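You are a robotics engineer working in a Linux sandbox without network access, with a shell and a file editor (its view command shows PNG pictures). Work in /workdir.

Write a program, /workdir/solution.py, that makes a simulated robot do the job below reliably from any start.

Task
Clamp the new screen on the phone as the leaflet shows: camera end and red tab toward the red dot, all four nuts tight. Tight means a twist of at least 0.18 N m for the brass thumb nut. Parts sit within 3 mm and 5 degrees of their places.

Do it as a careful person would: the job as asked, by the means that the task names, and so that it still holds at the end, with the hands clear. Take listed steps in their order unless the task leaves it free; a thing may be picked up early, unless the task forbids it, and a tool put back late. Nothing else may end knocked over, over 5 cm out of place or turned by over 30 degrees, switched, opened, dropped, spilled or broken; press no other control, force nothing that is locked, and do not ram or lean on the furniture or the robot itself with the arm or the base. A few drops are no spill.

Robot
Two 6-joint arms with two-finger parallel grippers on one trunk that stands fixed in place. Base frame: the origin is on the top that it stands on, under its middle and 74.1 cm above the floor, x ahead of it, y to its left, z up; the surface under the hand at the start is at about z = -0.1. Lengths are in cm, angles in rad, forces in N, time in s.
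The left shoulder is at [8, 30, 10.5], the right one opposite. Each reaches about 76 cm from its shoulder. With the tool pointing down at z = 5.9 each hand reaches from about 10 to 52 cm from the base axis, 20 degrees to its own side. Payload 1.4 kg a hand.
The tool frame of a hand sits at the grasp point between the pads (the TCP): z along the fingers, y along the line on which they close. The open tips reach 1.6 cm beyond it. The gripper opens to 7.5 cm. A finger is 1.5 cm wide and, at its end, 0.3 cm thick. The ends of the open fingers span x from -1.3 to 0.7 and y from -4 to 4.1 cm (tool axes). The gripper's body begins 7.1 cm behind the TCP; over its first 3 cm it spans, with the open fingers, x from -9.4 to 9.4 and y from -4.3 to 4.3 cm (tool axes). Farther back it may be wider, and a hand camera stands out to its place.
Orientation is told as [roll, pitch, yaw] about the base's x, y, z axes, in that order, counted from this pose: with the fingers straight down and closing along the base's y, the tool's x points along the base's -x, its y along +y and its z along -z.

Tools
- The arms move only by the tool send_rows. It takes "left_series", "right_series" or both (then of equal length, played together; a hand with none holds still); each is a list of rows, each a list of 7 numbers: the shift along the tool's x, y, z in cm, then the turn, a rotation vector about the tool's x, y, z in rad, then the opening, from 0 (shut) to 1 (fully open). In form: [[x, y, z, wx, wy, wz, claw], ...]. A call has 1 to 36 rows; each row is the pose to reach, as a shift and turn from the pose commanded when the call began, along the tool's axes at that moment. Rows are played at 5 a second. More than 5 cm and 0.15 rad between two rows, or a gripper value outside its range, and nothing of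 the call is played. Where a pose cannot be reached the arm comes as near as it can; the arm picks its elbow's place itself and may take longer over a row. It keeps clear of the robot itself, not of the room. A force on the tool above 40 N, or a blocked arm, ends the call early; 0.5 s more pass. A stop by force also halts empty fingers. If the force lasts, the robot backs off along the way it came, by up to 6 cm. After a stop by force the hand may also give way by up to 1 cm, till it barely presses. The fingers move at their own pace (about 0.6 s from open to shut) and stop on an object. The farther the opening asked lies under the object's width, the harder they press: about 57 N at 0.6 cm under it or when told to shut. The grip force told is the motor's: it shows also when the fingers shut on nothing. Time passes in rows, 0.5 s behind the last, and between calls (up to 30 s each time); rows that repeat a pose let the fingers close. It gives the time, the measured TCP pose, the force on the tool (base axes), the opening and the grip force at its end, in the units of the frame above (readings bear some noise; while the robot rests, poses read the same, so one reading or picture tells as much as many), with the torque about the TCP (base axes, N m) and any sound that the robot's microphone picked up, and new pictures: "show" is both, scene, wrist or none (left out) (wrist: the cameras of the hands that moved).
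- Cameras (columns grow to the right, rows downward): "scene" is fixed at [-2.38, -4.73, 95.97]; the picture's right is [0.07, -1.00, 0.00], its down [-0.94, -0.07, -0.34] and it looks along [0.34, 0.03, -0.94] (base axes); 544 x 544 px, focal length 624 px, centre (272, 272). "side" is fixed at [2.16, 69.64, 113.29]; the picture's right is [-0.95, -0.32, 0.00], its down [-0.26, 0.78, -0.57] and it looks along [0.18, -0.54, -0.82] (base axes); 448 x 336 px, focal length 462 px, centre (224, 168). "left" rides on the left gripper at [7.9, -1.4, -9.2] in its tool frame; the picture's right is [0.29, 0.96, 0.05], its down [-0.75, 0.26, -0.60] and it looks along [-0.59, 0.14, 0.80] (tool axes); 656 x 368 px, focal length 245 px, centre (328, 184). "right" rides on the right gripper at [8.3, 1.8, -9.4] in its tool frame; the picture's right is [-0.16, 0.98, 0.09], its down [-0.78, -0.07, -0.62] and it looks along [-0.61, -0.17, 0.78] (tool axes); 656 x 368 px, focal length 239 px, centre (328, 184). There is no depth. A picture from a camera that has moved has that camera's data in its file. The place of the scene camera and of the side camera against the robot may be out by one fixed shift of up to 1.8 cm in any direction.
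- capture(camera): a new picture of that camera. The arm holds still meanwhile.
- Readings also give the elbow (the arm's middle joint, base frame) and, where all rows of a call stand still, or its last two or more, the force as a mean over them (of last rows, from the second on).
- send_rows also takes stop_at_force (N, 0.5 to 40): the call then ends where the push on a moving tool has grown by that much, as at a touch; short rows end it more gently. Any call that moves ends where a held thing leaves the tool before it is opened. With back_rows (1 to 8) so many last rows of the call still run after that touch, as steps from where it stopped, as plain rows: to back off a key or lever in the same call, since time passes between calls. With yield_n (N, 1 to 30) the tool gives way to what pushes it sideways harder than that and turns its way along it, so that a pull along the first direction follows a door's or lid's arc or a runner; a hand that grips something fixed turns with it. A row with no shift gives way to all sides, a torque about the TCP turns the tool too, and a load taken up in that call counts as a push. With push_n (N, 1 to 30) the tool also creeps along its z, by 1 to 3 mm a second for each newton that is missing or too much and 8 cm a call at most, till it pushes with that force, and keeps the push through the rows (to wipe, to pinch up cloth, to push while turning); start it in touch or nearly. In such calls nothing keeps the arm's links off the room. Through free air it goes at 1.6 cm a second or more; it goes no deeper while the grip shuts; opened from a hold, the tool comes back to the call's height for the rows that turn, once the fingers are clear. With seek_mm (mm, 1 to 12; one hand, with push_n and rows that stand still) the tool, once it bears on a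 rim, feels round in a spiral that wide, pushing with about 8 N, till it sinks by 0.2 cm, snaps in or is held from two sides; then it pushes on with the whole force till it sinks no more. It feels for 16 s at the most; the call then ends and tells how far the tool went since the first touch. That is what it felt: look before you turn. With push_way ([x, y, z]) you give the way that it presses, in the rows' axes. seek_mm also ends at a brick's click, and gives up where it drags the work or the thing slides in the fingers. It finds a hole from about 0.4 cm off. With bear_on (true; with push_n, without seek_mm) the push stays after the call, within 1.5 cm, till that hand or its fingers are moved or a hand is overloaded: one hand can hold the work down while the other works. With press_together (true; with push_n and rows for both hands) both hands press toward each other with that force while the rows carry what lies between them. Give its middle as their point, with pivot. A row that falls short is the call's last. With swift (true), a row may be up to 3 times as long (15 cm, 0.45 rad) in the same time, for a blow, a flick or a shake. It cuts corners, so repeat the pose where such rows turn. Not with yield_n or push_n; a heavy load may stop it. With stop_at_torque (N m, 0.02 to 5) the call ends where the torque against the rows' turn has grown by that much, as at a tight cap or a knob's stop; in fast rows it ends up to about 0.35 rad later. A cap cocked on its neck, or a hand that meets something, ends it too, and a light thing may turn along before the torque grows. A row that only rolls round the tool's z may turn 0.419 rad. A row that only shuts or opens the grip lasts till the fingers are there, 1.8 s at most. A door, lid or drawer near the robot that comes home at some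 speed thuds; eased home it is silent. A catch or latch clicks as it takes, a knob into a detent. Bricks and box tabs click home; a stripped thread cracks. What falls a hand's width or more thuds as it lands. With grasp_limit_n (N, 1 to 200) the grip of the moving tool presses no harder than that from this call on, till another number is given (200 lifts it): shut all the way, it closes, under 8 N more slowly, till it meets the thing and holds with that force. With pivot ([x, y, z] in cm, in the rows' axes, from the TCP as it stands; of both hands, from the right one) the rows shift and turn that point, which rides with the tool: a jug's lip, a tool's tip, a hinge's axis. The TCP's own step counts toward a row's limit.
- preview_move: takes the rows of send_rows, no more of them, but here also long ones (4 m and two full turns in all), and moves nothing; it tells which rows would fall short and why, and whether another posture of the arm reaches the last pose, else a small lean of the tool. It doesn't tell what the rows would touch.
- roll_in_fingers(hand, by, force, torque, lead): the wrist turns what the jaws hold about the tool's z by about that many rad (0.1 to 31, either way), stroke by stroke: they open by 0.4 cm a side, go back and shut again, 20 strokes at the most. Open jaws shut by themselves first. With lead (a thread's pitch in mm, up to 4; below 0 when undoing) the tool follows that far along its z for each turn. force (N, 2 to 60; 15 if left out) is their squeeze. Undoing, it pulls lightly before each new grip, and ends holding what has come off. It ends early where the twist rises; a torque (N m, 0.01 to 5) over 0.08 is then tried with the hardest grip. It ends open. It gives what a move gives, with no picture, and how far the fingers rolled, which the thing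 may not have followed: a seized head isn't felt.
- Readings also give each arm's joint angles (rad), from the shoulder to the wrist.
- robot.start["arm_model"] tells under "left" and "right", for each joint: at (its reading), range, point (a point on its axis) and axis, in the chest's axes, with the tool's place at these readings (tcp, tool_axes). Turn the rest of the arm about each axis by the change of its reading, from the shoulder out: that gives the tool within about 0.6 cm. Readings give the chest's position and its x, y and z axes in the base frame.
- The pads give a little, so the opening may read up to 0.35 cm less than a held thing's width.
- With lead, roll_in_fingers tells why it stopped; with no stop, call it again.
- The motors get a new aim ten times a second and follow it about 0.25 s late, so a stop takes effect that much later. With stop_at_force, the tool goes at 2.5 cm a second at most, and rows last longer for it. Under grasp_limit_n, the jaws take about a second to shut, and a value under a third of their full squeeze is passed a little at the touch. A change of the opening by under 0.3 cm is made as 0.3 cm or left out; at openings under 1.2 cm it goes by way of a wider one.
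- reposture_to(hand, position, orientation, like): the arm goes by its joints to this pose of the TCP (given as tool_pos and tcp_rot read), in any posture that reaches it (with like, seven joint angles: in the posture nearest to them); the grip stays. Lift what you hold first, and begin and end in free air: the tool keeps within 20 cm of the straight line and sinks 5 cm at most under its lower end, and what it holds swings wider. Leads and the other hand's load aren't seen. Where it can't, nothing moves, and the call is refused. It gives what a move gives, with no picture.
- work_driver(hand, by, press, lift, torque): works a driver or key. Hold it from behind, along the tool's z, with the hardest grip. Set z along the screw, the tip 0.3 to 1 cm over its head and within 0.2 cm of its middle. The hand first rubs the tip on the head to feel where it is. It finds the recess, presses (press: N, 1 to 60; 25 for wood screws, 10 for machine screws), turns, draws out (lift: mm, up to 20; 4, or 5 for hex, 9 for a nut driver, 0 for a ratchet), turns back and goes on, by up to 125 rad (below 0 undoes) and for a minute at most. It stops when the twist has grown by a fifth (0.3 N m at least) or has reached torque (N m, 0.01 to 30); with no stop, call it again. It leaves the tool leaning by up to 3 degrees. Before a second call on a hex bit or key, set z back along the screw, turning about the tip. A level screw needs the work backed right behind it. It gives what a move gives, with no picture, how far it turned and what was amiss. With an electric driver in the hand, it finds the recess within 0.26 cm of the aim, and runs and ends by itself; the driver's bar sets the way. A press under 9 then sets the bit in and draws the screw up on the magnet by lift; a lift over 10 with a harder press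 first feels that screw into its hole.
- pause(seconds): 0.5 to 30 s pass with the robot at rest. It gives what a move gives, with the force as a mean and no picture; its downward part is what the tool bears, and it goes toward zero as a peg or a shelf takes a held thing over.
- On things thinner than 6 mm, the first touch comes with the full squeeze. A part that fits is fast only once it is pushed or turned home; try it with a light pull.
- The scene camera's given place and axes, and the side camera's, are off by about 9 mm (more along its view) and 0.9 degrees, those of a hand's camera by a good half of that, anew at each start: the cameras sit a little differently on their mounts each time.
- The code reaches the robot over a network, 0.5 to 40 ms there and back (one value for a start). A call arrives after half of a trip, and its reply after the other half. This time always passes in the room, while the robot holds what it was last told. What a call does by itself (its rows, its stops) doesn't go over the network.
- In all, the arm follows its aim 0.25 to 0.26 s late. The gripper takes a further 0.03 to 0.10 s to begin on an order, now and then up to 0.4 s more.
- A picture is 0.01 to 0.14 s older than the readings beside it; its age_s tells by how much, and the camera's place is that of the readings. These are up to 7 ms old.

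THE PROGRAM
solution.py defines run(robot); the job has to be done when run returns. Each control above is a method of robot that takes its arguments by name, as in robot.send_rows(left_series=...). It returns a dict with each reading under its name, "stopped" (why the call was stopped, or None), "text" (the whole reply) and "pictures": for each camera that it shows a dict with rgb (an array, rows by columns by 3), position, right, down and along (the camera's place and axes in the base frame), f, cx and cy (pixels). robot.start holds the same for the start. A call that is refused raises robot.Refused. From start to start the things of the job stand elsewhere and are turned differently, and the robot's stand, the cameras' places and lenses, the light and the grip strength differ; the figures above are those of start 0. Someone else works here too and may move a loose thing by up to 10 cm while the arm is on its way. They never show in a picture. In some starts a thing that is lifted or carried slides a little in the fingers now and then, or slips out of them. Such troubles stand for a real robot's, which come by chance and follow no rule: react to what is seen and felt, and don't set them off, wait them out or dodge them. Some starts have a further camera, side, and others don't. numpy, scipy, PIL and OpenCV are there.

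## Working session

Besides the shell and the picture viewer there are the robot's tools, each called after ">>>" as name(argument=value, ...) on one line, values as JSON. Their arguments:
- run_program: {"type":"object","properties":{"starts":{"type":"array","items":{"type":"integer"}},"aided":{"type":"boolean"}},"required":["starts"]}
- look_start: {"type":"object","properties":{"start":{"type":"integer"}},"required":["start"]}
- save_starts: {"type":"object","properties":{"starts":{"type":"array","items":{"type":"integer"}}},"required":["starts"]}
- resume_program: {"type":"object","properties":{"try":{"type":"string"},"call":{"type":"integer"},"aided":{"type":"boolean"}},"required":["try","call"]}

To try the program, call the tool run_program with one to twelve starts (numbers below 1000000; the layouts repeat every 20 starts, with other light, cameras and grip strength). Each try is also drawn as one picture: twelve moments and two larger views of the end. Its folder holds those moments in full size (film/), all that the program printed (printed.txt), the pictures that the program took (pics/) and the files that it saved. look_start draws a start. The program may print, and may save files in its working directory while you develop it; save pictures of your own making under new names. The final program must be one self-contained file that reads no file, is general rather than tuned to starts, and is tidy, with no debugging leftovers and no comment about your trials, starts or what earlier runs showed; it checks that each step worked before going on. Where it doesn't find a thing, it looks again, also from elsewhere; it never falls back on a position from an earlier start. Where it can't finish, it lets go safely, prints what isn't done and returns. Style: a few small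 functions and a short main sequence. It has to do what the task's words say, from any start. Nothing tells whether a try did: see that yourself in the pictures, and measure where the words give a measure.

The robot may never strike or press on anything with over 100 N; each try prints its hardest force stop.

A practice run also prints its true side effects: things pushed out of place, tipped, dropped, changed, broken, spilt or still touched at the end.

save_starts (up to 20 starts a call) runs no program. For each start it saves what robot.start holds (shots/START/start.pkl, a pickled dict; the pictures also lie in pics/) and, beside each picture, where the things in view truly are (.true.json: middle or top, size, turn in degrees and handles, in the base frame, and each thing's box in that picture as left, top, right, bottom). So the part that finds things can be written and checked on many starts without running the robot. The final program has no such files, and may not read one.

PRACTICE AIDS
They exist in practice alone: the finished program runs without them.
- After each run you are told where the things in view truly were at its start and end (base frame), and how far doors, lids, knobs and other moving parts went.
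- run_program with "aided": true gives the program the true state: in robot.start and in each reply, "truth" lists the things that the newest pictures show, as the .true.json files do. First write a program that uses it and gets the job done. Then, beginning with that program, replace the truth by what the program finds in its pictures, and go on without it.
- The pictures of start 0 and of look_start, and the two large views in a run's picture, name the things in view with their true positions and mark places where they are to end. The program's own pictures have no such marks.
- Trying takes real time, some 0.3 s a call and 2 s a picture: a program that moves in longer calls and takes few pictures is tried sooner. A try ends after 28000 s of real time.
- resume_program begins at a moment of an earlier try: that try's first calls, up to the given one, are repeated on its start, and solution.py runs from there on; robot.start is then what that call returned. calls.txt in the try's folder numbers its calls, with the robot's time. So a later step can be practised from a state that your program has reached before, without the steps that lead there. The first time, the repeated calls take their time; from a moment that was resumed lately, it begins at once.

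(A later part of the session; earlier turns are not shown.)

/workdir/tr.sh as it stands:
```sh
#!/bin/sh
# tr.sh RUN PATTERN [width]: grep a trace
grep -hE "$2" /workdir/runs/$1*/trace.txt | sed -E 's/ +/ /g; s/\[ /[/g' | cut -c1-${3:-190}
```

```bash
cd /workdir && ./tr.sh 027_start42 '.' 200 | awk -F'[][ ]' '$2>=135 && $2<=214' | grep -v 'trim\|survey miss' | cut -c1-170
```

```text
[135 186s] mv r [17.24 7.11 8.08] lag [10 -21 19 -16 20 -11] F [-0.1, 4.6, 1.4] w 1.45 21.7 
[136 187s] mv r [17.2 7.09 7.58] lag [11 -27 23 -19 23 -12] F [1.3, 5.7, 2.1] w 1.45 21.2 
[137 188s] mv r [17.18 7.06 6.87] lag [7 -30 14 -10 18 -12] F [1.4, 7.2, 0.2] w 1.45 21.4 
[138 189s] mv r [17.22 7.01 6.65] lag [-7 -30 20 -19 -13 -13] F [0.9, 5.9, 1.5] w 1.45 21.2 
[139 190s] mv r [17.16 7. 6.67] lag [-9 21 27 -32 -16 -10] F [0.6, 4.1, 8.9] w 1.45 21.3 
[140 191s] mv r [17.16 6.99 6.67] lag [-11 28 28 -35 -19 8] F [-0.1, 3.0, 8.2] w 1.45 21.2 
[140 191s] sink 1.12 2.938
[141 192s] mv r [17.19 6.96 6.67] lag [-20 34 29 -35 -22 -15] F [-3.2, 1.2, 8.5] w 1.45 21.8 
[142 193s] mv r [17.2 6.95 6.66] lag [-24 40 28 -35 -25 -21] F [-2.4, 0.6, 10.0] w 1.45 21.0 
[142 193s] sink 1.102 2.938
[143 194s] mv r [17.09 7.03 6.69] lag [10 45 26 -34 -25 15] F [-0.3, -0.9, 8.2] w 1.45 21.8 
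[144 195s] mv r [17.07 7.02 6.69] lag [12 44 25 -32 -27 8] F [0.8, -3.4, 6.4] w 1.45 21.5 
[144 195s] sink 1.139 2.938
[145 196s] mv r [17.2 6.96 6.67] lag [-7 -12 33 -28 -28 -16] F [0.3, 4.5, 5.2] w 1.45 21.8 
[146 197s] mv r [17.15 6.99 6.67] lag [-8 19 32 -28 -26 -16] F [0.4, 1.1, 6.6] w 1.45 21.4 
[146 197s] sink 1.118 2.938
[147 198s] mv r [17.21 7.05 6.66] lag [-10 30 -11 -3 -27 -13] F [-2.1, -4.9, 0.2] w 1.45 21.4 
[148 200s] mv r [17.22 7. 6.67] lag [-12 41 -11 -26 -27 10] F [-2.1, -6.8, 3.3] w 1.45 22.0 
[148 200s] sink 1.11 2.938
[149 201s] mv r [17.27 6.95 6.63] lag [-14 -16 27 -35 -19 -12] F [-0.3, 5.2, 3.9] w 1.45 22.0 
[150 202s] mv r [17.25 6.96 6.66] lag [-17 -6 27 -22 15 -14] F [-0.1, 5.6, 5.5] w 1.45 20.8 
[150 202s] sink 1.101 2.938
[151 203s] mv r [17.15 7.07 6.67] lag [11 35 -23 8 16 15] F [-0.5, -6.5, 0.5] w 1.45 21.6 
[152 204s] mv r [17.15 7.1 6.69] lag [12 36 -9 -17 7 6] F [-0.7, -7.6, 1.9] w 1.45 21.4 
[152 204s] sink 1.132 2.938
[153 205s] mv r [17.27 7.03 6.66] lag [-15 -17 26 -46 -15 -22] F [-0.5, 4.4, 4.0] w 1.45 21.6 
[154 206s] mv r [17.29 7. 6.67] lag [-20 -14 34 -51 -13 -20] F [-1.1, 4.8, 5.6] w 1.45 21.2 
[154 206s] sink 1.115 2.938
[155 208s] mv r [17.16 7.09 6.68] lag [11 -9 30 -23 6 13] F [2.1, 4.6, 3.2] w 1.45 21.5 
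[156 209s] mv r [17.1 7.1 6.69] lag [13 21 28 -21 -19 11] F [0.9, 1.7, 5.3] w 1.45 21.6 
[156 209s] sink 1.137 2.938
[157 210s] mv r [17.06 6.94 6.45] lag [8 15 0 -6 -5 10] F [0.5, -2.4, 0.0] w 2.44 0.0 
[158 212s] mv r [17.1 6.77 9.58] lag [1 -15 -26 20 -1 1] F [0.6, -2.3, -2.4] w 2.44 0.1 
[159 212s] base 0.731 215
[159 212s] SEATED sleeve 0.717 69 [-0.28 0.92 25.83] 0.017 [([17.7, 7.4, 4.9], 1.0, 0)]
[159 212s] TROUBLE the sleeve does not lie in its seat
[160 218s] mv r [30.21 -35.26 11.74] lag [1 8 -19 11 -15 13] F [-1.7, -0.3, -2.0] w 2.44 0.0 
[160 218s] ===== bring sleeve
[161 218s] sweep sleeve [(1.0, [22.2, -3.4]), (1.0, [38.9, -21.1]), (1.0, [30.6, -0.6])]
[161 218s] sweep plate [(0.98, [43.2, 7.2])]
[161 218s] sweep nut [(1.0, [15.7, -20.8]), (1.0, [38.0, -9.9]), (1.0, [45.5, -8.6]), (1.0, [51.7, -14.9])]
[161 218s] direct 0.37 7.207
[161 218s] PLAN sleeve 0.37 left 0 ([22.2, -3.4], 37, -0.1) ([17.2, 7.2], 25, -1.5) (-5.029, -4.623, 0)
[161 218s] detour -1.084 1.5 [array([33.83, 26.94, 10.24])]
[162 224s] mv l [21.93 -3.3 6.92] lag [2 19 14 -23 10 -13] F [-0.8, 0.4, 2.0] w 3.28 0.0 
[163 224s] see sleeve 0.95 86 [2.49 -4.35 2.23 -3.86 7.94 0. ] [([22.3, -3.2, 0.6], -42.0, 0)]
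[164 226s] mv l [22.01 -4.02 5.18] lag [11 25 19 -18 18 -14] F [0.3, -0.2, 2.0] w 3.28 0.0 
[165 226s] see sleeve 0.945 86 [-1.52 -1.98 2.65 -2.83 0.75 0. ] [([22.3, -3.2, 0.6], -42.0, 0)]
[166 228s] mv l [21.59 -3.59 2.27] lag [10 26 14 -17 14 9] F [1.0, -0.7, 2.7] w 3.28 0.1 
[167 229s] mv l [21.65 -3.73 1.83] lag [10 21 21 -22 -13 9] F [1.3, -0.4, 2.1] w 3.28 0.0 
[168 230s] mv l [21.55 -3.53 1.41] lag [10 -13 16 -24 -16 10] F [2.7, -4.9, 3.2] w 3.28 0.0 
[169 231s] mv l [21.5 -3.51 1.47] lag [9 22 22 -43 -18 8] F [1.7, -0.4, 5.4] w 3.28 0.0 
[170 232s] mv l [21.55 -3.49 1.46] lag [-6 29 25 -41 -19 8] F [1.5, -2.9, 6.8] w 3.28 0.0 
[170 232s] bench 0.124 0.611
[172 234s] mv l [21.39 -3.08 1.98] lag [-4 -33 -23 13 -15 10] F [0.0, 0.7, -2.7] w 3.28 0.0 
[173 235s] mv l [21.55 -3.56 2.63] lag [8 -38 -19 -11 13 11] F [0.0, -0.1, -2.6] w 3.28 0.1 
[173 235s] down [0.15 -0.05 -1.2 -2.93 -3.48 0.09]
[174 237s] mv l [21.55 -3.56 2.67] lag [6 -14 -9 -10 9 8] F [-0.1, -0.2, 0.8] w 1.45 21.3 
[175 238s] mv l [21.5 -3.28 4.68] lag [2 -34 -25 20 0 1] F [-0.1, 0.8, -2.9] w 1.45 21.7 
[176 238s] held 0.725 34 [0.14 -0.12 0. -0.08 -0.03 0. ] 1.341 [([22.2, -3.0, 2.6], -42.0, 1)]
[177 242s] mv l [17.17 7.3 9.77] lag [5 4 14 -17 4 -17] F [0.2, -1.5, 1.9] w 1.45 21.6 
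[178 242s] held 0.611 29 [0.09 0.11 0. -0.12 0.14 0. ] 1.341 [([17.5, 7.4, 7.9], -126.0, 1)]
[178 242s] base 0.79 232
[178 242s] off [-0.03 -1.36 59.53 -13.61 1.97 0.01]
[179 243s] mv l [17.22 7.14 9.1 ] lag [4 -22 23 -29 3 -17] F [1.0, -3.4, 1.3] w 1.45 21.4 
[180 243s] held 0.611 30 [-0.01 0.01 0. 0.08 0.19 0. ] 1.342 [([17.5, 7.2, 7.3], -126.0, 1)]
[180 243s] base 0.844 236
[180 243s] off [0.48 1.05 53.76 22.14 -5.09 0.06]
[181 245s] mv l [17.26 7.06 8.59] lag [2 45 19 -22 1 -12] F [-2.2, 3.0, 10.4] w 1.45 21.6 
[181 245s] DIP [0.51 1.29 2.81 9.16 0.22 -6.78]
[182 246s] mv l [17.28 7.07 8.6 ] lag [-6 47 25 -30 -11 10] F [-2.5, 3.1, 10.3] w 1.45 21.3 
[183 247s] mv l [17.27 7.08 8.6 ] lag [-7 47 28 -32 -13 9] F [-1.9, 1.6, 9.8] w 1.45 21.4 
[183 247s] sink 3.221 2.933
[184 248s] mv l [17.28 7.27 9.65] lag [13 -17 -9 8 4 -12] F [0.0, 0.6, -1.7] w 1.45 21.0 
[185 248s] held 0.579 29 [0.04 0.02 0. 0.22 0.07 0. ] 1.343 [([17.5, 7.4, 7.9], -127.0, 1)]
[185 248s] base 0.815 232
[185 248s] off [-0.15 -0.5 59.75 -6.92 3.62 0.01]
[186 249s] mv l [17.35 7.03 9.25] lag [-8 -24 27 -25 -12 -14] F [1.4, -4.6, 1.4] w 1.45 21.2 
[187 249s] held 0.612 31 [0.01 0.01 0. 0.2 0.09 0. ] 1.343 [([17.6, 7.2, 7.5], -127.0, 1)]
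[187 249s] base 0.812 230
[187 249s] off [0.21 1.39 55.79 19.91 -2.14 0.02]
[188 250s] mv l [17.39 6.98 9.24] lag [-6 -23 26 -23 18 -7] F [-0.1, -4.5, 1.6] w 1.45 21.8 
[189 251s] mv l [17.48 7.05 9.27] lag [-7 -23 26 -23 16 13] F [1.0, -3.6, 1.8] w 1.45 21.7 
[190 253s] mv l [17.43 7.24 7.67] lag [-9 16 14 -12 14 12] F [-0.9, 0.9, 0.9] w 1.45 21.1 
[190 253s] DIP [-0.35 -1.63 -6.03 -32.47 17.84 0.23]
[191 254s] mv l [17.4 7.35 7.36] lag [-12 -17 19 -22 -15 -16] F [0.8, -4.3, 1.7] w 1.45 22.0 
[192 255s] mv l [17.45 7.23 7.02] lag [-13 -17 20 -23 -18 -17] F [0.1, -3.1, 0.7] w 1.45 21.8 
[193 256s] mv l [17.42 7.24 6.61] lag [-11 19 17 -19 -15 -11] F [-0.4, -0.6, 2.2] w 1.45 22.0 
[194 257s] mv l [17.4 7.27 6.61] lag [7 27 26 -35 13 14] F [-0.1, 1.9, 6.7] w 1.45 21.5 
[195 258s] mv l [17.39 7.29 6.61] lag [8 35 31 -39 16 17] F [-0.9, -0.6, 8.4] w 1.45 21.4 
[195 258s] sink 1.265 2.931
[196 259s] mv l [17.43 7.3 6.6 ] lag [-15 41 33 -38 17 -17] F [-4.0, 1.5, 9.8] w 1.45 21.2 
[197 260s] mv l [17.44 7.32 6.59] lag [-22 41 33 -39 20 -23] F [-6.1, 0.1, 11.9] w 1.45 21.0 
[197 260s] sink 1.243 2.931
[198 261s] mv l [17.35 7.27 6.62] lag [8 45 29 -40 10 18] F [-1.2, 0.4, 8.9] w 1.45 21.2 
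[199 262s] mv l [17.34 7.25 6.63] lag [7 44 29 -37 -22 14] F [-0.2, 2.7, 10.6] w 1.45 21.2 
[199 262s] sink 1.289 2.931
[200 263s] mv l [17.4 7.26 6.6 ] lag [-17 38 0 -47 -34 -27] F [-3.7, 3.4, 6.8] w 1.45 21.5 
[201 264s] mv l [17.42 7.28 6.6 ] lag [-21 39 21 -51 -30 -33] F [-4.9, 0.5, 13.0] w 1.45 21.7 
[201 264s] sink 1.257 2.931
[202 266s] mv l [17.4 7.33 6.58] lag [-13 -7 29 -28 -24 -19] F [0.2, -3.9, 5.4] w 1.45 21.8 
[203 267s] mv l [17.36 7.31 6.59] lag [6 25 29 -27 -24 11] F [0.2, 0.6, 7.7] w 1.45 21.2 
[203 267s] sink 1.247 2.931
[204 268s] mv l [17.43 7.32 6.6 ] lag [-17 39 -6 -42 -23 -22] F [-4.1, 4.1, 5.4] w 1.45 21.6 
[205 269s] mv l [17.46 7.34 6.59] lag [-23 49 13 -44 14 -25] F [-7.4, 2.5, 11.0] w 1.45 22.0 
[205 269s] sink 1.249 2.931
[206 270s] mv l [17.33 7.25 6.58] lag [9 -10 22 -29 3 12] F [1.9, -3.7, 4.4] w 1.45 21.6 
[207 271s] mv l [17.3 7.26 6.59] lag [8 20 31 -30 -24 13] F [-0.1, -1.1, 8.0] w 1.45 21.6 
[207 271s] sink 1.249 2.931
[208 272s] mv l [17.4 7.32 6.6 ] lag [-19 23 35 -29 -30 -25] F [-2.1, -2.1, 11.2] w 1.45 21.4 
[209 274s] mv l [17.44 7.35 6.59] lag [-19 29 34 -31 -20 -21] F [-4.4, -1.8, 12.2] w 1.45 21.5 
[209 274s] sink 1.247 2.931
[210 275s] mv l [17.39 7.25 6.61] lag [12 37 -1 -49 7 11] F [-1.4, 4.8, 6.3] w 1.45 21.0 
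[211 276s] mv l [17.33 7.22 6.62] lag [12 42 18 -50 -18 8] F [0.0, 2.2, 7.6] w 1.45 21.0 
[211 276s] sink 1.27 2.931
[212 277s] mv l [17.44 6.95 6.12] lag [8 -5 9 6 -9 10] F [0.2, -1.1, 0.4] w 2.44 0.1 
[213 278s] mv l [17.47 7.06 9.76] lag [2 -28 -13 11 -1 2] F [1.4, 0.1, -2.8] w 2.44 0.1 
[214 278s] base 0.812 214
[214 278s] SEATED sleeve 0.592 61 [0.46 0.12 28.34] 0.009 [([17.6, 7.4, 2.1], -24.0, 0)]
[214 278s] TROUBLE the sleeve does not lie in its seat
[214 278s] detour -1.115 1.5 [array([33.85, 27.11, 10.17])]
```

```bash
cd /workdir && ./tr.sh 027_start51 'SEATED|TROUBLE|THREAD|PLAN nut|see nut' 200 | head -40; echo; ./tr.sh 027_start46 '=====|SEATED|TROUBLE|THREAD|PLAN|STOP|survey \[' 220 | head -70
```

```text
[50 81s] SEATED phone 0.985 373 [-0.65 -0.5 1.75] 0.005 [([23.1, -10.6, 1.6], -12.0, 0)]
[80 123s] SEATED screen 0.731 105 [-0.59 0.27 0.25] 0.018 [([23.1, -10.5, 2.1], -13.0, 0)]
[106 154s] SEATED pad 0.956 99 [-1.22 0.54 0.24] 0.005 [([23.0, -10.4, 2.8], -12.0, 0)]
[142 202s] SEATED sleeve 0.532 52 [0.09 0.14 1.73] 0.005 [([18.9, -4.6, 2.0], 154.0, 0)]
[183 248s] SEATED sleeve 0.68 72 [0.49 -0.07 -0.47] 0.006 [([27.2, -16.4, 2.0], 32.0, 0)]
[224 293s] SEATED sleeve 0.531 61 [-0.1 0.08 -1.33] 0.004 [([29.2, -6.9, 2.0], 19.0, 0)]
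[257 330s] SEATED sleeve 0.556 53 [0.01 0.09 -0.67] 0.004 [([16.9, -14.1, 2.0], 29.0, 0)]
[291 367s] SEATED plate 0.843 204 [0.56 -0.3 0.06] 0.007 [([23.1, -10.6, 5.0], -12.0, 0)]
[292 367s] PLAN nut 1.158 right 0 ([24.3, -27.3], 19, -0.1) ([16.4, -13.8], 19, 1.9) (-5.029, -4.623, 3.56)
[294 372s] see nut 0.748 55 [-1.59 -1.13 -0.01 -0.62 -1.93 0. ] [([24.6, -27.7, -0.2], -152.0, 0)]
[296 374s] see nut 0.704 51 [-0.9 0.46 0.27 -2.41 -1.38 -0. ] [([24.6, -27.7, -0.2], -152.0, 0)]
[325 414s] THREAD -2.103 -0.494 2.39
[328 416s] SEATED nut 0.709 53 [0.02 0.17 4.02] 0.016 [([16.8, -14.2, 5.5], 139.0, 0)]
[329 416s] PLAN nut 1.049 right 0 ([36.1, -22.1], 31, 0.1) ([28.7, -6.6], 33, 1.8) (5.029, 4.623, 3.56)
[331 422s] see nut 0.759 55 [-4.34 -1.47 0.1 -0.32 0.15 -0. ] [([36.4, -22.8, -0.2], -82.0, 0)]
[333 424s] see nut 0.718 52 [-0.13 0.2 -0.16 -0.49 0.91 0. ] [([36.4, -22.8, -0.2], -82.0, 0)]
[346 438s] TROUBLE the right arm was stopped (stopped in row 5 (right hand): the held thing left the tool; the commanded pose is now the measured one)
[359 453s] PLAN nut 1.068 right 0 ([29.9, -25.8], 24, -0.2) ([28.7, -6.6], 33, 1.8) (5.029, 4.623, 3.56)
[361 457s] see nut 0.761 58 [-3.91 -1.86 -0.06 -1.09 -0.94 0. ] [([30.1, -26.3, -0.2], -172.0, 0)]
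[363 459s] see nut 0.805 59 [-0.34 0.49 -0.19 -0.81 0.35 0. ] [([30.1, -26.3, -0.2], -172.0, 0)]
[388 494s] THREAD -2.433 -0.468 2.5
[391 497s] SEATED nut 0.65 46 [-0.85 -0.41 4.36] 0.018 [([29.2, -6.9, 5.5], 119.0, 0)]
[392 497s] PLAN nut 1.043 right 0 ([36.6, -26.0], 31, -0.1) ([18.5, -4.4], 29, 1.8) (-5.029, 4.623, 3.56)
[394 502s] see nut 0.711 53 [-3.72 -2.82 -1.24 -0.27 1.12 0. ] [([36.9, -26.8, -0.2], 100.0, 180)]
[396 504s] see nut 0.619 52 [0. -0.33 -1.58 1.76 3.56 0. ] [([36.9, -26.8, -0.2], 100.0, 180)]
[422 540s] THREAD -1.766 4.341 2.39
[434 566s] THREAD -2.559 -0.394 2.37
[437 569s] SEATED nut 0.676 50 [-2.91 3.74 6.45] 0.055 [([18.9, -4.7, 5.5], 57.0, 180)]
[437 569s] TROUBLE the nut does not lie in its seat
[439 573s] PLAN nut 1.007 right 0 ([31.2, -36.8], 26, -0.1) ([18.5, -4.3], 29, 1.8) (-5.029, 4.623, 3.56)
[441 576s] see nut 0.737 54 [-5.29 -4.12 -0.21 -1.86 0.87 -0. ] [([31.2, -37.2, -0.2], 167.0, 0)]
[443 577s] see nut 0.703 54 [-0.74 0.24 -0.55 0.64 0.66 -0. ] [([31.2, -37.2, -0.2], 167.0, 0)]
[473 622s] THREAD -2.423 5.145 2.42
[491 653s] THREAD -2.386 2.692 2.42
[509 684s] THREAD -2.052 7.962 2.42
[527 716s] THREAD -2.283 6.361 2.42
[541 743s] THREAD -2.059 5.682 2.42
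[543 753s] TROUBLE the nut does not go in
[556 776s] PLAN nut 1.023 right 0 ([30.8, -36.4], 26, -0.1) ([18.5, -4.3], 29, 1.8) (-5.029, 4.623, 3.56)
[558 778s] see nut 0.767 56 [-4.89 -5.61 -0.33 -2.86 3.92 -0. ] [([30.9, -36.9, -0.2], 179.0, 0)]

[0 0s] ===== get_bearings
[20 37s] survey [-20.82 13.05 -12.32 34.27 -18.39 -73.07 0.58 -7.03 11.23 -9.57 -7.68 34.81] [28.22 2.46 1.06 -1.89] 1.061 [0.64 -2.47 -0.34] [([28.2, 2.4, 2.4], -107.0, 0)]
[20 37s] ===== bring phone
[21 37s] PLAN phone 2.618 left 0 ([51.3, 25.3], 46, -1.6) ([28.2, 2.5], 35, -1.0) (0, 0, 0.6)
[47 68s] SEATED phone 0.909 355 [-0.57 0.04 1.95] 0.001 [([28.2, 2.5, 1.9], -107.0, 0)]
[47 68s] ===== bring screen
[48 68s] PLAN screen 7.381 left -0.4 ([34.2, 30.7], 28, -0.2) ([28.0, 2.6], 35, 2.2) (0, 0, 1.3)
[59 86s] STOP t: 86.1
[59 86s] TROUBLE the left arm was stopped (stopped in row 11 (left hand): the held thing left the tool; the commanded pose is now the measured one)
[69 103s] ===== bring screen
[70 103s] PLAN screen 7.632 left -0.4 ([32.9, 21.7], 28, 0.7) ([28.0, 2.6], 35, 2.2) (0, 0, 1.3)
[140 177s] TROUBLE the screen does not go in
[150 192s] ===== bring screen
[152 192s] PLAN screen 7.531 left 0 ([32.4, 21.6], 28, 0.7) ([16.0, 15.0], 18, 0.4) None
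[169 217s] ===== bring screen
[170 217s] PLAN screen 2.878 right 0 ([16.0, 15.0], 46, -2.0) ([28.3, 2.3], 39, 0.3) (0, 0, 1.3)
[198 255s] SEATED screen 0.885 133 [0.37 0.54 0.45] 0.003 [([28.2, 2.4, 2.4], -107.0, 0)]
[198 255s] ===== bring pad
[199 255s] PLAN pad 0.782 left 0 ([32.6, 21.6], 28, 0.3) ([28.3, 2.3], 36, -1.0) (0, 0, 1.55)
[218 282s] SEATED pad 0.815 110 [-0.84 0.08 0.18] 0.004 [([28.2, 2.5, 3.0], 74.0, 0)]
[218 282s] ===== bring sleeve
[219 282s] PLAN sleeve 0.83 right 0 ([23.6, -18.6], 21, -1.0) ([22.2, -1.5], 33, 1.4) (5.029, -4.623, 0)
[254 329s] SEATED sleeve 0.506 47 [1.11 -0.38 -0.47] 0.012 [([21.9, -1.3, 2.2], 25.0, 0)]
[254 329s] ===== bring sleeve
[255 329s] PLAN sleeve 0.543 left 0 ([10.1, -12.8], 43, 0.3) ([25.2, 8.7], 29, -1.4) (-5.029, -4.623, 0)
[259 344s] STOP t: 343.5
[259 344s] TROUBLE the left arm was stopped (out of reach)
[260 350s] ===== bring sleeve
[261 350s] PLAN sleeve 0.581 right 0 ([10.1, -12.8], 18, -0.2) ([31.6, -4.1], 36, -1.5) (5.029, 4.623, 0)
[302 399s] SEATED sleeve 0.511 47 [-0.02 -0.21 -1.22] 0.004 [([31.3, -4.0, 2.2], -87.0, 0)]
[302 399s] ===== bring sleeve
[305 403s] PLAN sleeve 13.684 right 0.68 ([54.7, -25.4], 49, 1.1) ([10.0, -3.0], 27, 0.2) None
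[329 459s] ===== bring sleeve
[330 459s] PLAN sleeve 0.939 right 0 ([25.9, -11.6], 27, -0.7) ([25.2, 8.8], 43, -1.4) (-5.029, -4.623, 0)
[366 500s] SEATED sleeve 0.597 65 [-0.34 0.21 2.05] 0.003 [([25.1, 8.9, 2.2], -39.0, 0)]
[366 500s] ===== bring sleeve
[367 500s] PLAN sleeve 0.475 left 0 ([10.0, -2.3], 33, 0.3) ([34.5, 6.2], 37, -1.6) (-5.029, 4.623, 0)
[450 596s] SEATED sleeve 0.441 44 [-0.14 -0.04 -0.1 ] 0.001 [([34.5, 6.1, 2.2], -108.0, 0)]
[450 596s] ===== bring plate
[451 596s] PLAN plate 2.439 left 0 ([44.1, 2.0], 47, -1.1) ([28.3, 2.5], 35, -1.0) (0, 0, 2.6)
[465 614s] TROUBLE the plate is not held well
[466 615s] STOP t: 615.3
[466 615s] TROUBLE the left arm was stopped (out of reach)
[467 621s] ===== bring plate
[468 621s] PLAN plate 3.749 right 0.2 ([44.1, 2.0], 50, 0.7) ([28.3, 2.5], 39, 0.3) (0, 0, 2.6)
[500 656s] SEATED plate 0.895 230 [0.36 1.04 0.33] 0.005 [([28.3, 2.3, 5.4], -107.0, 0)]
[500 656s] ===== bring nut
[501 656s] PLAN nut 1.082 right 0 ([15.2, -0.4], 31, 0.3) ([31.5, -4.0], 36, 1.8) (5.029, 4.623, 3.56)
[536 702s] THREAD -4.872 -0.259 2.39
[539 704s] SEATED nut 0.721 57 [-0.19 -1.52 5.82] 0.017 [([31.4, -4.1, 6.0], -98.0, 0)]
[539 704s] ===== bring nut
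[540 704s] PLAN nut 1.161 right 0 ([20.8, -15.9], 20, 0.0) ([22.1, -1.2], 33, 1.8) (5.029, -4.623, 3.56)
[573 752s] THREAD -1.918 3.647 2.42
[591 784s] THREAD -1.945 4.888 2.42
[609 816s] THREAD -1.355 5.444 2.42
[623 844s] THREAD -2.401 3.244 2.42
[637 871s] THREAD -1.664 4.849 2.42
[639 881s] TROUBLE the nut does not go in
[647 896s] ===== bring nut
[648 896s] PLAN nut 1.109 right 0 ([27.1, -23.0], 22, 0.1) ([22.0, -1.4], 33, 1.8) (5.029, -4.623, 3.56)
[681 941s] THREAD -2.882 -0.582 2.42
[684 944s] SEATED nut 0.817 61 [-1.53 -0.24 5.21] 0.015 [([22.0, -1.3, 5.9], -128.0, 0)]
[684 944s] ===== bring nut
[685 944s] PLAN nut 2.571 left 0 ([21.2, -15.5], 48, 1.2) ([24.8, 9.0], 28, 1.8) (-5.029, -4.623, 3.56)
[719 1002s] THREAD 3.46 8.281 2.39
[737 1037s] THREAD 3.786 6.284 2.39
[755 1072s] THREAD 2.348 8.807 2.39
```

```bash
cd /workdir && for d in runs/02[5-7]_*; do awk -v d=$d '/=====/{k=$0} /TROUBLE.*left the tool/{print d, k, $1, $2, prev} /  mv/{prev=$0}' $d/trace.txt 2>/dev/null| sed -E 's/ +/ /g' | cut -c1-330; done; ./tr.sh 027_start51 '.' 260 | awk -F'[][ ]' '$2>=343 && $2<=359'
```

```text
runs/026_start0 [487 712s] ===== screw_down (5.029, 4.623, 3.56) [576 966s] [575 966s] mv r [25.98 -0.69 6.36] lag [0 0 0 0 0 0] F [-0.6, 0.4, -0.5] w 0.0 23.2 [('stopped', 'stopped in row 25 (right hand): the held thing left the tool; the commanded pose is now the measured one'), ('stopped in row 25 (right hand)', 'the held thi
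runs/026_start0 [733 1254s] ===== screw_down (-5.029, 4.623, 3.56) [813 1481s] [812 1481s] mv l [28.51 5.15 6.72] lag [0 0 0 0 0 0] F [-0.2, 0.5, -1.0] w 0.07 0.0 [('stopped', 'stopped in row 12 (left hand): the held thing left the tool; the commanded pose is now the measured one'), ('stopped in row 12 (left hand)', 'the held th
runs/026_start4 [48 76s] ===== bring screen [59 91s] [58 91s] mv l [18.35 11.92 5.63] lag [0 0 0 0 0 0] F [-0.3, -0.1, 0.0] w 3.72 0.1 [('stopped', 'stopped in row 13 (left hand): the held thing left the tool; the commanded pose is now the measured one'), ('stopped in row 13 (left hand)', 'the held thing left the tool; the comma
runs/027_start41 [40 72s] ===== bring phone [52 92s] [52 92s] mv l [17.77 -6.43 10.03] lag [0 0 0 0 0 0] F [0.1, 0.4, -0.4] w 3.17 0.1 [('stopped', 'stopped in row 6 (left hand): the held thing left the tool; the commanded pose is now the measured one'), ('stopped in row 6 (left hand)', 'the held thing left the tool; the command
runs/027_start41 [61 110s] ===== bring phone [72 131s] [72 131s] mv l [24.13 1.83 10.12] lag [0 0 0 0 0 0] F [-0.2, 0.2, 0.1] w 3.36 0.1 [('stopped', 'stopped in row 11 (left hand): the held thing left the tool; the commanded pose is now the measured one'), ('stopped in row 11 (left hand)', 'the held thing left the tool; the com
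runs/027_start46 [47 68s] ===== bring screen [59 86s] [59 86s] mv l [29.78 14.64 10.31] lag [0 0 0 0 0 0] F [0.3, 0.8, 0.9] w 3.38 0.0 [('stopped', 'stopped in row 11 (left hand): the held thing left the tool; the commanded pose is now the measured one'), ('stopped in row 11 (left hand)', 'the held thing left the tool; the comma
runs/027_start50 [20 36s] ===== bring phone [32 59s] [32 59s] mv r [29.27 11.82 6.92] lag [0 0 0 0 0 0] F [0.8, 0.1, 0.7] w 4.0 0.0 [('stopped', 'stopped in row 4 (right hand): the held thing left the tool; the commanded pose is now the measured one'), ('stopped in row 4 (right hand)', 'the held thing left the tool; the commande
runs/027_start51 [328 416s] ===== bring nut [346 438s] [346 438s] mv r [ 35.22 -21.86 9.83] lag [0 0 0 0 0 0] F [0.0, -0.2, 0.0] w 1.03 0.0 [('stopped', 'stopped in row 5 (right hand): the held thing left the tool; the commanded pose is now the measured one'), ('stopped in row 5 (right hand)', 'the held thing left the tool; the 
runs/027_start51 [671 979s] ===== bring nut [690 1000s] [690 1000s] mv r [ 27.7 -29.39 10.41] lag [0 0 0 0 0 0] F [0.1, -0.3, -0.1] w 0.04 0.0 [('stopped', 'stopped in row 13 (right hand): the held thing left the tool; the commanded pose is now the measured one'), ('stopped in row 13 (right hand)', 'the held thing left the tool;
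runs/027_start52 [414 549s] ===== bring nut [433 570s] [433 570s] mv r [ 45.92 -28.8 3.44] lag [0 0 0 0 0 0] F [-0.3, -0.7, -1.5] w 1.29 0.1 [('stopped', 'stopped in row 1 (right hand): the held thing left the tool; the commanded pose is now the measured one'), ('stopped in row 1 (right hand)', 'the held thing left the tool; the
[343 434s] mv r [35.64 -22.44 0.72] lag [-4 -15 -9 7 9 -5] F [-1.8, 0.8, -0.1] w 2.48 21.7 
[344 436s] mv r [35.31 -22.49 3.1 ] lag [-1 -27 -23 18 1 0] F [0.2, -0.1, -3.3] w 2.48 22.0 
[345 436s] held 0.679 33 [-0.04 -0.02 0. -0.03 -0.6 0. ] 2.36 [([36.0, -22.9, 2.2], -82.0, 1)]
[346 438s] mv r [35.22 -21.86 9.83] lag [0 0 0 0 0 0] F [0.0, -0.2, 0.0] w 1.03 0.0 [('stopped', 'stopped in row 5 (right hand): the held thing left the tool; the commanded pose is now the measured one'), ('stopped in row 5 (right hand)', 'the held thing left 
[346 438s] STOP t: 438.0
[346 438s] TROUBLE the right arm was stopped (stopped in row 5 (right hand): the held thing left the tool; the commanded pose is now the measured one)
[347 440s] mv r [35.53 -22.23 2.81] lag [-9 14 16 -18 1 9] F [0.6, 0.2, 1.7] w 0.0 31.1 
[348 441s] mv r [35.75 -22.4 2.59] lag [-10 16 23 -19 10 13] F [1.0, 0.8, 2.2] w 0.0 30.7 
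[349 442s] mv r [35.62 -22.4 2.17] lag [-12 18 20 -14 10 12] F [0.6, 0.4, 1.5] w 0.0 30.1 
[350 443s] mv r [35.53 -22.58 1.75] lag [-10 21 15 -11 9 -11] F [-1.2, 0.3, 1.6] w 0.0 30.0 
[351 444s] mv r [35.5 -22.51 1.36] lag [7 21 15 -14 10 -13] F [0.7, -0.2, 1.5] w 0.0 31.0 
[352 445s] mv r [35.58 -22.5 0.84] lag [7 18 14 -11 10 -15] F [1.4, 0.7, 2.2] w 0.0 30.7 
[353 446s] mv r [35.55 -22.49 0.69] lag [7 23 18 -20 10 -18] F [0.2, -0.1, 3.8] w 0.0 31.1 
[354 447s] mv r [35.51 -22.5 0.71] lag [7 30 25 -36 10 -21] F [1.9, 0.0, 5.6] w 0.0 30.3 
[355 448s] mv r [35.51 -22.5 0.71] lag [7 38 29 -39 10 -24] F [0.7, 0.2, 8.1] w 0.0 30.2 
[355 448s] laid -0.205
[356 449s] mv r [35.34 -21.96 0.71] lag [-4 15 8 -10 24 -10] F [0.6, 0.3, 3.3] w 0.99 0.1 
[357 451s] mv r [35.09 -22.13 4.23] lag [3 -22 -24 18 0 2] F [0.1, -1.3, -2.1] w 1.01 0.1 
[358 453s] mv r [30.9 -35.04 12.03] lag [-2 -5 8 8 1 12] F [3.1, -1.4, 1.3] w 1.01 0.0 
[358 453s] ===== bring nut
[359 453s] sweep nut [(0.99, [29.9, -25.8]), (0.97, [31.2, -36.6]), (0.98, [36.6, -26.0])]
[359 453s] direct 1.068 8.068
[359 453s] PLAN nut 1.068 right 0 ([29.9, -25.8], 24, -0.2) ([28.7, -6.6], 33, 1.8) (5.029, 4.623, 3.56)
```

```bash
cd /workdir && grep -A8 STOP runs/027_start46/trace.txt | sed -n '10,40p' | cut -c1-420;  ./tr.sh 027_start46 '.' 220 | awk -F'[][ ]' '($2>=255 && $2<=259) || ($2>=452 && $2<=466)' | grep -v sweep
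```

```text
--
[259 344s] STOP t: 343.5
left_tool_pos: [9.22, -13.34, 6.24]
left_tcp_rot: [0.009, -0.029, -1.155]
left_ft_force: [-0.6, 9.0, -1.1]
left_torque: [0.04, 0.07, 0.07]
left_gripper_width: 3.04
left_grasp_force: 0.0
left_joint angles: [1.473, 0.855, 0.0, 0.855, 1.407, 1.59, 0.316]
left_elbow: [8.1, 8.21, 27.8]
--
[466 615s] STOP t: 615.3
left_tool_pos: [47.57, -1.92, 10.47]
left_tcp_rot: [0.258, -0.105, -1.787]
left_ft_force: [-1.2, 1.4, -0.5]
left_torque: [-0.16, -0.12, 0.04]
left_gripper_width: 1.61
left_grasp_force: 0.1
left_joint angles: [0.74, 1.054, 0.0, 0.326, 1.485, 1.611, -1.04]
left_elbow: [24.41, 13.22, 23.49]
[255 329s] direct 0.543 7.346
[255 329s] PLAN sleeve 0.543 left 0 ([10.1, -12.8], 43, 0.3) ([25.2, 8.7], 29, -1.4) (-5.029, -4.623, 0)
[256 336s] mv r [30.03 -35.01 11.56] lag [1 15 -34 17 -5 7] F [-1.2, -0.1, -1.5] w 2.42 0.0 
[256 336s] detour -0.807 1.5 [array([32.9 , 22.23, 10.41])]
[257 342s] mv l [9.75 -12.47 7.09] lag [-3 51 -38 13 13 -10] F [0.5, 2.0, 1.4] w 3.04 0.1 
[258 342s] see sleeve 0.937 84 [10.47 -2.18 2.22 -5.54 4.29 0. ] [([10.3, -13.0, 0.7], 29.0, 0)]
[259 344s] mv l [10.06 -12.71 5.79] lag [0 0 0 0 0 0] F [-0.6, 9.0, -1.1] w 3.04 0.0 [('left hand out of reach, approached as far as the arm can', 'row 4 (row 4: the arm would meet the other arm; short by 0.4 cm and 0.0 
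[259 344s] STOP t: 343.5
[259 344s] TROUBLE the left arm was stopped (out of reach)
[259 344s] detour -0.83 1.5 [array([32.85, 22.05, 10.41])]
[452 599s] mv l [29.16 2.07 12.34] lag [2 -30 22 8 -20 27] F [-1.5, 3.6, -1.9] w 2.44 0.0 
[453 599s] base 0.88 162
[453 599s] survey miss [0.73 0.07 0.53 -2.25 -0.11 -2.43]
[454 600s] mv l [29.19 1.94 9.38] lag [0 -32 41 -5 -22 23] F [0.5, -2.5, 0.9] w 2.44 0.0 
[455 600s] base 0.884 152
[455 600s] survey miss [1.18 0.07 0.29 0. 0.41 -2.64]
[456 603s] mv l [44.63 1.29 7. ] lag [-12 -61 121 -39 -27 2] F [-3.2, 2.5, -0.8] w 3.15 0.1 
[457 603s] see plate 0.937 171 [-6.29 -0.67 0.42 -7.36 7.58 -39.01] [([44.2, 2.1, 1.1], -103.0, 0)]
[458 605s] mv l [44.57 1.88 4.47] lag [-18 -111 130 -60 -27 -12] F [6.8, -7.0, 1.2] w 3.15 0.1 
[459 605s] see plate 0.918 166 [-0.24 -0.38 -0.15 -2.73 1.89 0.93] [([44.2, 2.1, 1.1], -103.0, 0)]
[460 607s] mv l [44.91 1.65 4.51] lag [-21 -49 132 -69 -29 -6] F [4.2, -5.9, 8.2] w 3.15 0.0 
[461 609s] mv l [45.17 1.53 4.5 ] lag [-20 -55 143 -65 -28 13] F [4.6, -4.8, 8.4] w 3.15 0.1 
[462 611s] mv l [45.31 1.44 4.5 ] lag [-19 -53 140 -56 -28 19] F [4.9, -5.6, 7.6] w 3.15 0.1 
[462 611s] down [9.07 -15.29 19.59 62. 29.02 -8.91]
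[463 612s] mv l [45.95 0.64 5.47] lag [-9 -64 143 -63 -8 6] F [-6.6, 6.1, -2.1] w 0.0 23.0 
[464 614s] mv l [47.7 -0.56 9.73] lag [4 -103 206 -29 1 -7] F [-2.2, 2.9, -1.5] w 0.0 23.2 
[465 614s] held 0.136 28 [-5.47 7.33 -1.21 -33.88 11.59 146.31] 0.0 [([44.3, 2.1, 1.1], -103.0, 0)]
[465 614s] TROUBLE the plate is not held well
[466 615s] mv l [47.71 -0.69 9.88] lag [0 0 0 0 0 0] F [-1.2, 1.4, -0.5] w 1.61 0.1 [('left hand out of reach, approached as far as the arm can', 'row 1 (row 1: joint 4 at its end (1 is at the shoulder); short by 1.9 cm 
[466 615s] STOP t: 615.3
[466 615s] TROUBLE the left arm was stopped (out of reach)
```

```bash
cd /workdir && grep -n "rest()" src/*; for s in 43 46; do echo == $s; ./tr.sh 027_start$s 'PLAN nut|THREAD|DIP|  off|held|down|bench' 150 | awk '/PLAN nut/{f=1} f' | awk '/  ?held/{h=$0; next} /  ?off/{o=$0;next} /DIP/{print h; print o} {print}' | head -60; done
```

```text
== 43
[295 366s] PLAN nut 1.643 right 0 ([11.7, -17.7], 14, -0.7) ([20.8, 0.1], 34, 1.8) (-5.029, -4.623, 3.56)
[305 383s] bench -0.012 0.118
[309 386s] down [-0.15 -0.03 0.31 1.28 1.21 -4.42]
[316 396s] held 0.76 39 [0.03 0.01 0. 0.02 -0.04 -0. ] 2.399 [([20.8, 0.2, 7.1], 174.0, 1)]
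[316 396s] off [1.21 -2.14 13.38 -15.83 0.73 0.01]
[319 399s] DIP [0.59 -0.49 -0.56 -3.65 4.34 -39.29]
[323 410s] THREAD -2.428 -0.332 2.48
[327 413s] PLAN nut 1.865 left 0 ([20.2, 16.1], 20, 1.2) ([30.8, 10.7], 31, 1.8) (5.029, 4.623, 3.56)
[338 431s] bench -0.115 -0.018
[341 433s] down [-0.21 -0.32 0.33 4.55 -1.68 4.28]
[348 440s] held 0.716 36 [0.08 -0.28 0. 0.19 -0.54 0. ] 2.371 [([31.3, 10.4, 7.1], 166.0, 0)]
[348 440s] off [-0.05 -2.01 13.72 -23.05 3.9 0.04]
[351 444s] DIP [2.7 -0.27 -0.38 -13.27 -11.58 -38.78]
[355 455s] THREAD 0.668 5.204 2.4
[360 466s] held 0.0 1 [0.2 -0.17 0. 0.04 0.04 -0. ] 2.239 [([31.0, 10.0, 7.2], 177.0, 2)]
[360 466s] off [-0.87 -1.39 15.31 -15.19 2.55 0.02]
[367 474s] DIP [-0.47 -0.2 2.47 -3.26 20.6 -6.31]
[371 484s] THREAD 0.461 5.756 2.4
[376 495s] held 0.076 4 [0.09 0.08 0. -0.02 0.02 0. ] 2.239 [([31.1, 10.2, 7.2], 178.0, 1)]
[376 495s] off [2.25 -1.37 15.03 -10.44 -2.29 -0.01]
[380 500s] DIP [0.18 -0.09 1.14 -0.48 -2.55 -17.51]
[384 510s] THREAD 0.932 6.255 2.4
[389 522s] held 0.055 3 [-0. 0.01 0. -0. -0. -0. ] 2.239 [([30.9, 10.1, 7.0], 177.0, 1)]
[389 522s] off [0.91 -0.05 12.52 -11.29 -5.66 -0.03]
[396 529s] DIP [0.64 0.03 1.35 -4.85 -0.93 -48.45]
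[400 539s] THREAD 0.582 6.357 2.4
[405 551s] held 0.004 2 [-0.04 0.11 -0. -0.03 -0.01 0. ] 2.239 [([31.0, 10.1, 7.0], 177.0, 2)]
[405 551s] off [0.78 -0.59 14.06 -9.58 -3.55 -0.02]
[409 556s] DIP [0.09 -0.56 2.59 2.76 3.69 49.78]
[413 566s] THREAD -0.328 4.917 2.4
[426 591s] PLAN nut 1.276 right 0 ([32.7, -7.6], 35, -0.3) ([31.7, 0.7], 40, 1.8) (5.029, -4.623, 3.56)
[436 604s] bench -0.098 -0.135
[439 606s] down [-0.45 0.38 -1.65 -1.33 -4.22 3.15]
[446 616s] held 0.636 31 [0.07 -0.03 0. -0.09 -0.55 -0. ] 2.37 [([31.8, 0.6, 6.6], -150.0, 0)]
[446 616s] off [-0.85 -0.73 8.62 -5.55 -8.76 -0.02]
[451 621s] DIP [-0.01 0.08 0.37 -15.75 -6.91 -12.96]
[455 632s] THREAD -3.034 5.549 2.46
[460 643s] held 0.287 13 [0.24 -0.02 0. 0.01 -0.01 0. ] 2.296 [([31.8, 0.5, 7.5], -141.0, 14)]
[460 643s] off [-0.75 -0.22 15.41 -22.55 5.42 0.06]
[465 648s] DIP [0.11 -0.15 -1.59 0.33 10.49 26.05]
[469 658s] THREAD -1.447 6.74 2.46
[474 669s] held 0.268 13 [0.23 -0.13 0. -0. -0.01 0. ] 2.296 [([31.9, 0.4, 7.4], -141.0, 15)]
[474 669s] off [-1.21 -0.03 14.72 -11.35 0.94 0.01]
[483 678s] DIP [-0.99 0.66 -1.01 -1.67 -4.82 -14.8 ]
[487 688s] THREAD -2.14 6.113 2.46
[492 699s] held 0.429 21 [-0.16 0.14 -0. -0.05 -0.06 0. ] 2.268 [([31.8, 0.4, 7.2], -139.0, 19)]
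[492 699s] off [-2.4 -0.32 14.95 -19.27 2.35 0.02]
[499 706s] DIP [0.25 -0.24 2.22 -16.78 -10.47 -47.88]
[503 717s] THREAD -2.953 4.938 2.43
[508 727s] held 0.331 19 [-0.01 0.02 -0. 0.05 0.05 -0. ] 2.268 [([31.8, 0.5, 7.2], -139.0, 19)]
[508 727s] off [-1.03 -1.12 14.04 -14.52 -1.79 -0.01]
[511 731s] DIP [0.8 0.39 2.72 -10.32 -7.47 27.05]
[515 741s] THREAD -3.116 4.98 2.46
[528 768s] PLAN nut 1.4 left 0 ([26.5, -6.4], 42, 0.3) ([31.1, 10.7], 32, 1.8) (5.029, 4.623, 3.56)
[537 783s] bench 0.059 0.351
[542 786s] down [1.47 0.54 1.33 -0.4 4.11 -0.6 ]
[549 796s] held 0.567 31 [-0.08 -0.2 0. 0.02 -0.42 -0. ] 2.241 [([31.4, 10.3, 7.2], -4.0, 1)]
[549 796s] off [-0.82 -2.99 15.07 -25.44 -6.25 -0.08]
[552 799s] DIP [-0.33 -0.51 1.29 -14.08 -9.22 -45.54]
[556 810s] THREAD -1.84 -0.451 2.4
== 46
[501 656s] PLAN nut 1.082 right 0 ([15.2, -0.4], 31, 0.3) ([31.5, -4.0], 36, 1.8) (5.029, 4.623, 3.56)
[511 670s] bench -0.098 0.062
[516 674s] down [3.78 0.26 -1.35 2.48 2.1 -4.1 ]
[523 682s] held 0.544 27 [0.38 -0.02 0. -0.14 -0.02 0. ] 2.258 [([31.5, -4.5, 6.2], 127.0, 1)]
[523 682s] off [-1.72 1.65 9.56 9.23 7.1 -0.03]
[532 691s] DIP [-1.53 0.4 2.48 3.88 6.38 17.4 ]
[536 702s] THREAD -4.872 -0.259 2.39
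[540 704s] PLAN nut 1.161 right 0 ([20.8, -15.9], 20, 0.0) ([22.1, -1.2], 33, 1.8) (5.029, -4.623, 3.56)
[549 719s] bench -0.09 -0.076
[553 722s] down [1.27 -0.04 0.85 -3.55 8.25 -8.52]
[560 731s] held 0.798 40 [0.2 0.01 0. -0.03 -0.92 -0. ] 2.41 [([22.2, -1.5, 6.2], -71.0, 2)]
[560 731s] off [-2.56 0.27 11.06 2.2 -0.58 0. ]
[569 741s] DIP [-3.36 -1.83 -0.42 -1.68 4.08 0.47]
[573 752s] THREAD -1.918 3.647 2.42
[578 763s] held 0.149 11 [-0.11 0.02 -0. -0.03 -0.06 0. ] 2.288 [([22.2, -1.3, 6.7], -88.0, 18)]
[578 763s] off [-2.5 -2.65 13.36 -20.97 -1.86 -0.02]
[587 773s] DIP [-2.33 -0.79 -0.02 -6.88 16.86 -57.36]
[591 784s] THREAD -1.945 4.888 2.42
[596 796s] held 0.173 12 [-0.14 0.1 -0. -0.06 -0.06 0. ] 2.289 [([22.1, -1.4, 6.6], -88.0, 17)]
[596 796s] off [-1.41 -1.2 11.61 -15.96 -1.65 -0.01]
[605 805s] DIP [-4.33 -2.06 -0.63 -14.66 13.36 -12.19]
[609 816s] THREAD -1.355 5.444 2.42
[614 827s] held 0.369 18 [0.13 -0.03 0. 0.06 -0.01 -0. ] 2.289 [([22.1, -1.4, 6.4], -88.0, 20)]
[614 827s] off [-2.26 -0.55 12.55 -13.18 -1.48 -0.01]
[619 832s] DIP [-1.46 -0.49 3.89 -23.29 -1.73 -98.59]
[623 844s] THREAD -2.401 3.244 2.42
[628 855s] held 0.362 17 [0.17 -0.1 0. 0.05 0.06 -0. ] 2.29 [([22.1, -1.5, 6.3], -88.0, 20)]
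[628 855s] off [-2.6 0.41 11.02 -9.72 -0.79 -0. ]
[633 860s] DIP [-1.94 -0.25 1.78 -8.82 12.12 42.97]
[637 871s] THREAD -1.664 4.849 2.42
[648 896s] PLAN nut 1.109 right 0 ([27.1, -23.0], 22, 0.1) ([22.0, -1.4], 33, 1.8) (5.029, -4.623, 3.56)
[657 908s] bench -0.077 0.014
[661 911s] down [-0.94 -0.06 -0.99 -1.35 -6.23 -13.59]
[668 921s] held 0.885 42 [0.17 -0.04 0. -0.12 -0.54 -0. ] 2.29 [([22.0, -1.5, 6.2], 92.0, 2)]
[668 921s] off [-1.12 0.85 12.06 4.5 5.04 -0.01]
[677 930s] DIP [0.37 -2.06 2.24 -1.55 -1.35 25.71]
[681 941s] THREAD -2.882 -0.582 2.42
[685 944s] PLAN nut 2.571 left 0 ([21.2, -15.5], 48, 1.2) ([24.8, 9.0], 28, 1.8) (-5.029, -4.623, 3.56)
[694 965s] bench 0.311 0.448
[699 971s] down [-6.49 -11.33 -1.52 32.56 -17.3 -5.78]
[706 980s] held 0.004 2 [0.02 0.05 0. -0.03 0.01 -0. ] 2.259 [([24.4, 10.2, 7.1], -158.0, 2)]
[706 980s] off [4.05 13.61 14.06 28.52 -14.56 0.21]
[715 990s] DIP [-6.25 40.98 -3.15 248.3 14.28 358.21]
[719 1002s] THREAD 3.46 8.281 2.39
[724 1014s] held 0.01 4 [-0.16 -0.02 -0. 0.01 -0.08 0. ] 2.257 [([24.7, 10.1, 7.5], -158.0, 1)]
[724 1014s] off [4.1 11.41 18.23 16.02 0.12 -0. ]
[733 1024s] DIP [-8.09 48.05 -3.63 303.57 33.57 389.52]
[737 1037s] THREAD 3.786 6.284 2.39
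[742 1048s] held 0.01 4 [-0.02 -0.03 -0. 0.02 -0.01 0. ] 2.256 [([24.6, 10.1, 7.4], -158.0, 1)]
[742 1048s] off [3.8 11.8 17.28 15.08 -0.97 0.01]
[751 1059s] DIP [-7.3 43.26 -4.13 270.46 17.4 383.21]
[755 1072s] THREAD 2.348 8.807 2.39
[760 1083s] held 0.009 4 [-0.23 -0.05 -0. 0.02 -0.12 -0. ] 2.256 [([24.5, 10.1, 7.4], -158.0, 2)]
[760 1083s] off [1.98 12.83 17.69 19.53 -2.73 0.03]
[769 1094s] DIP [-7.84 46.77 -5.28 306.45 16.24 388.13]
```

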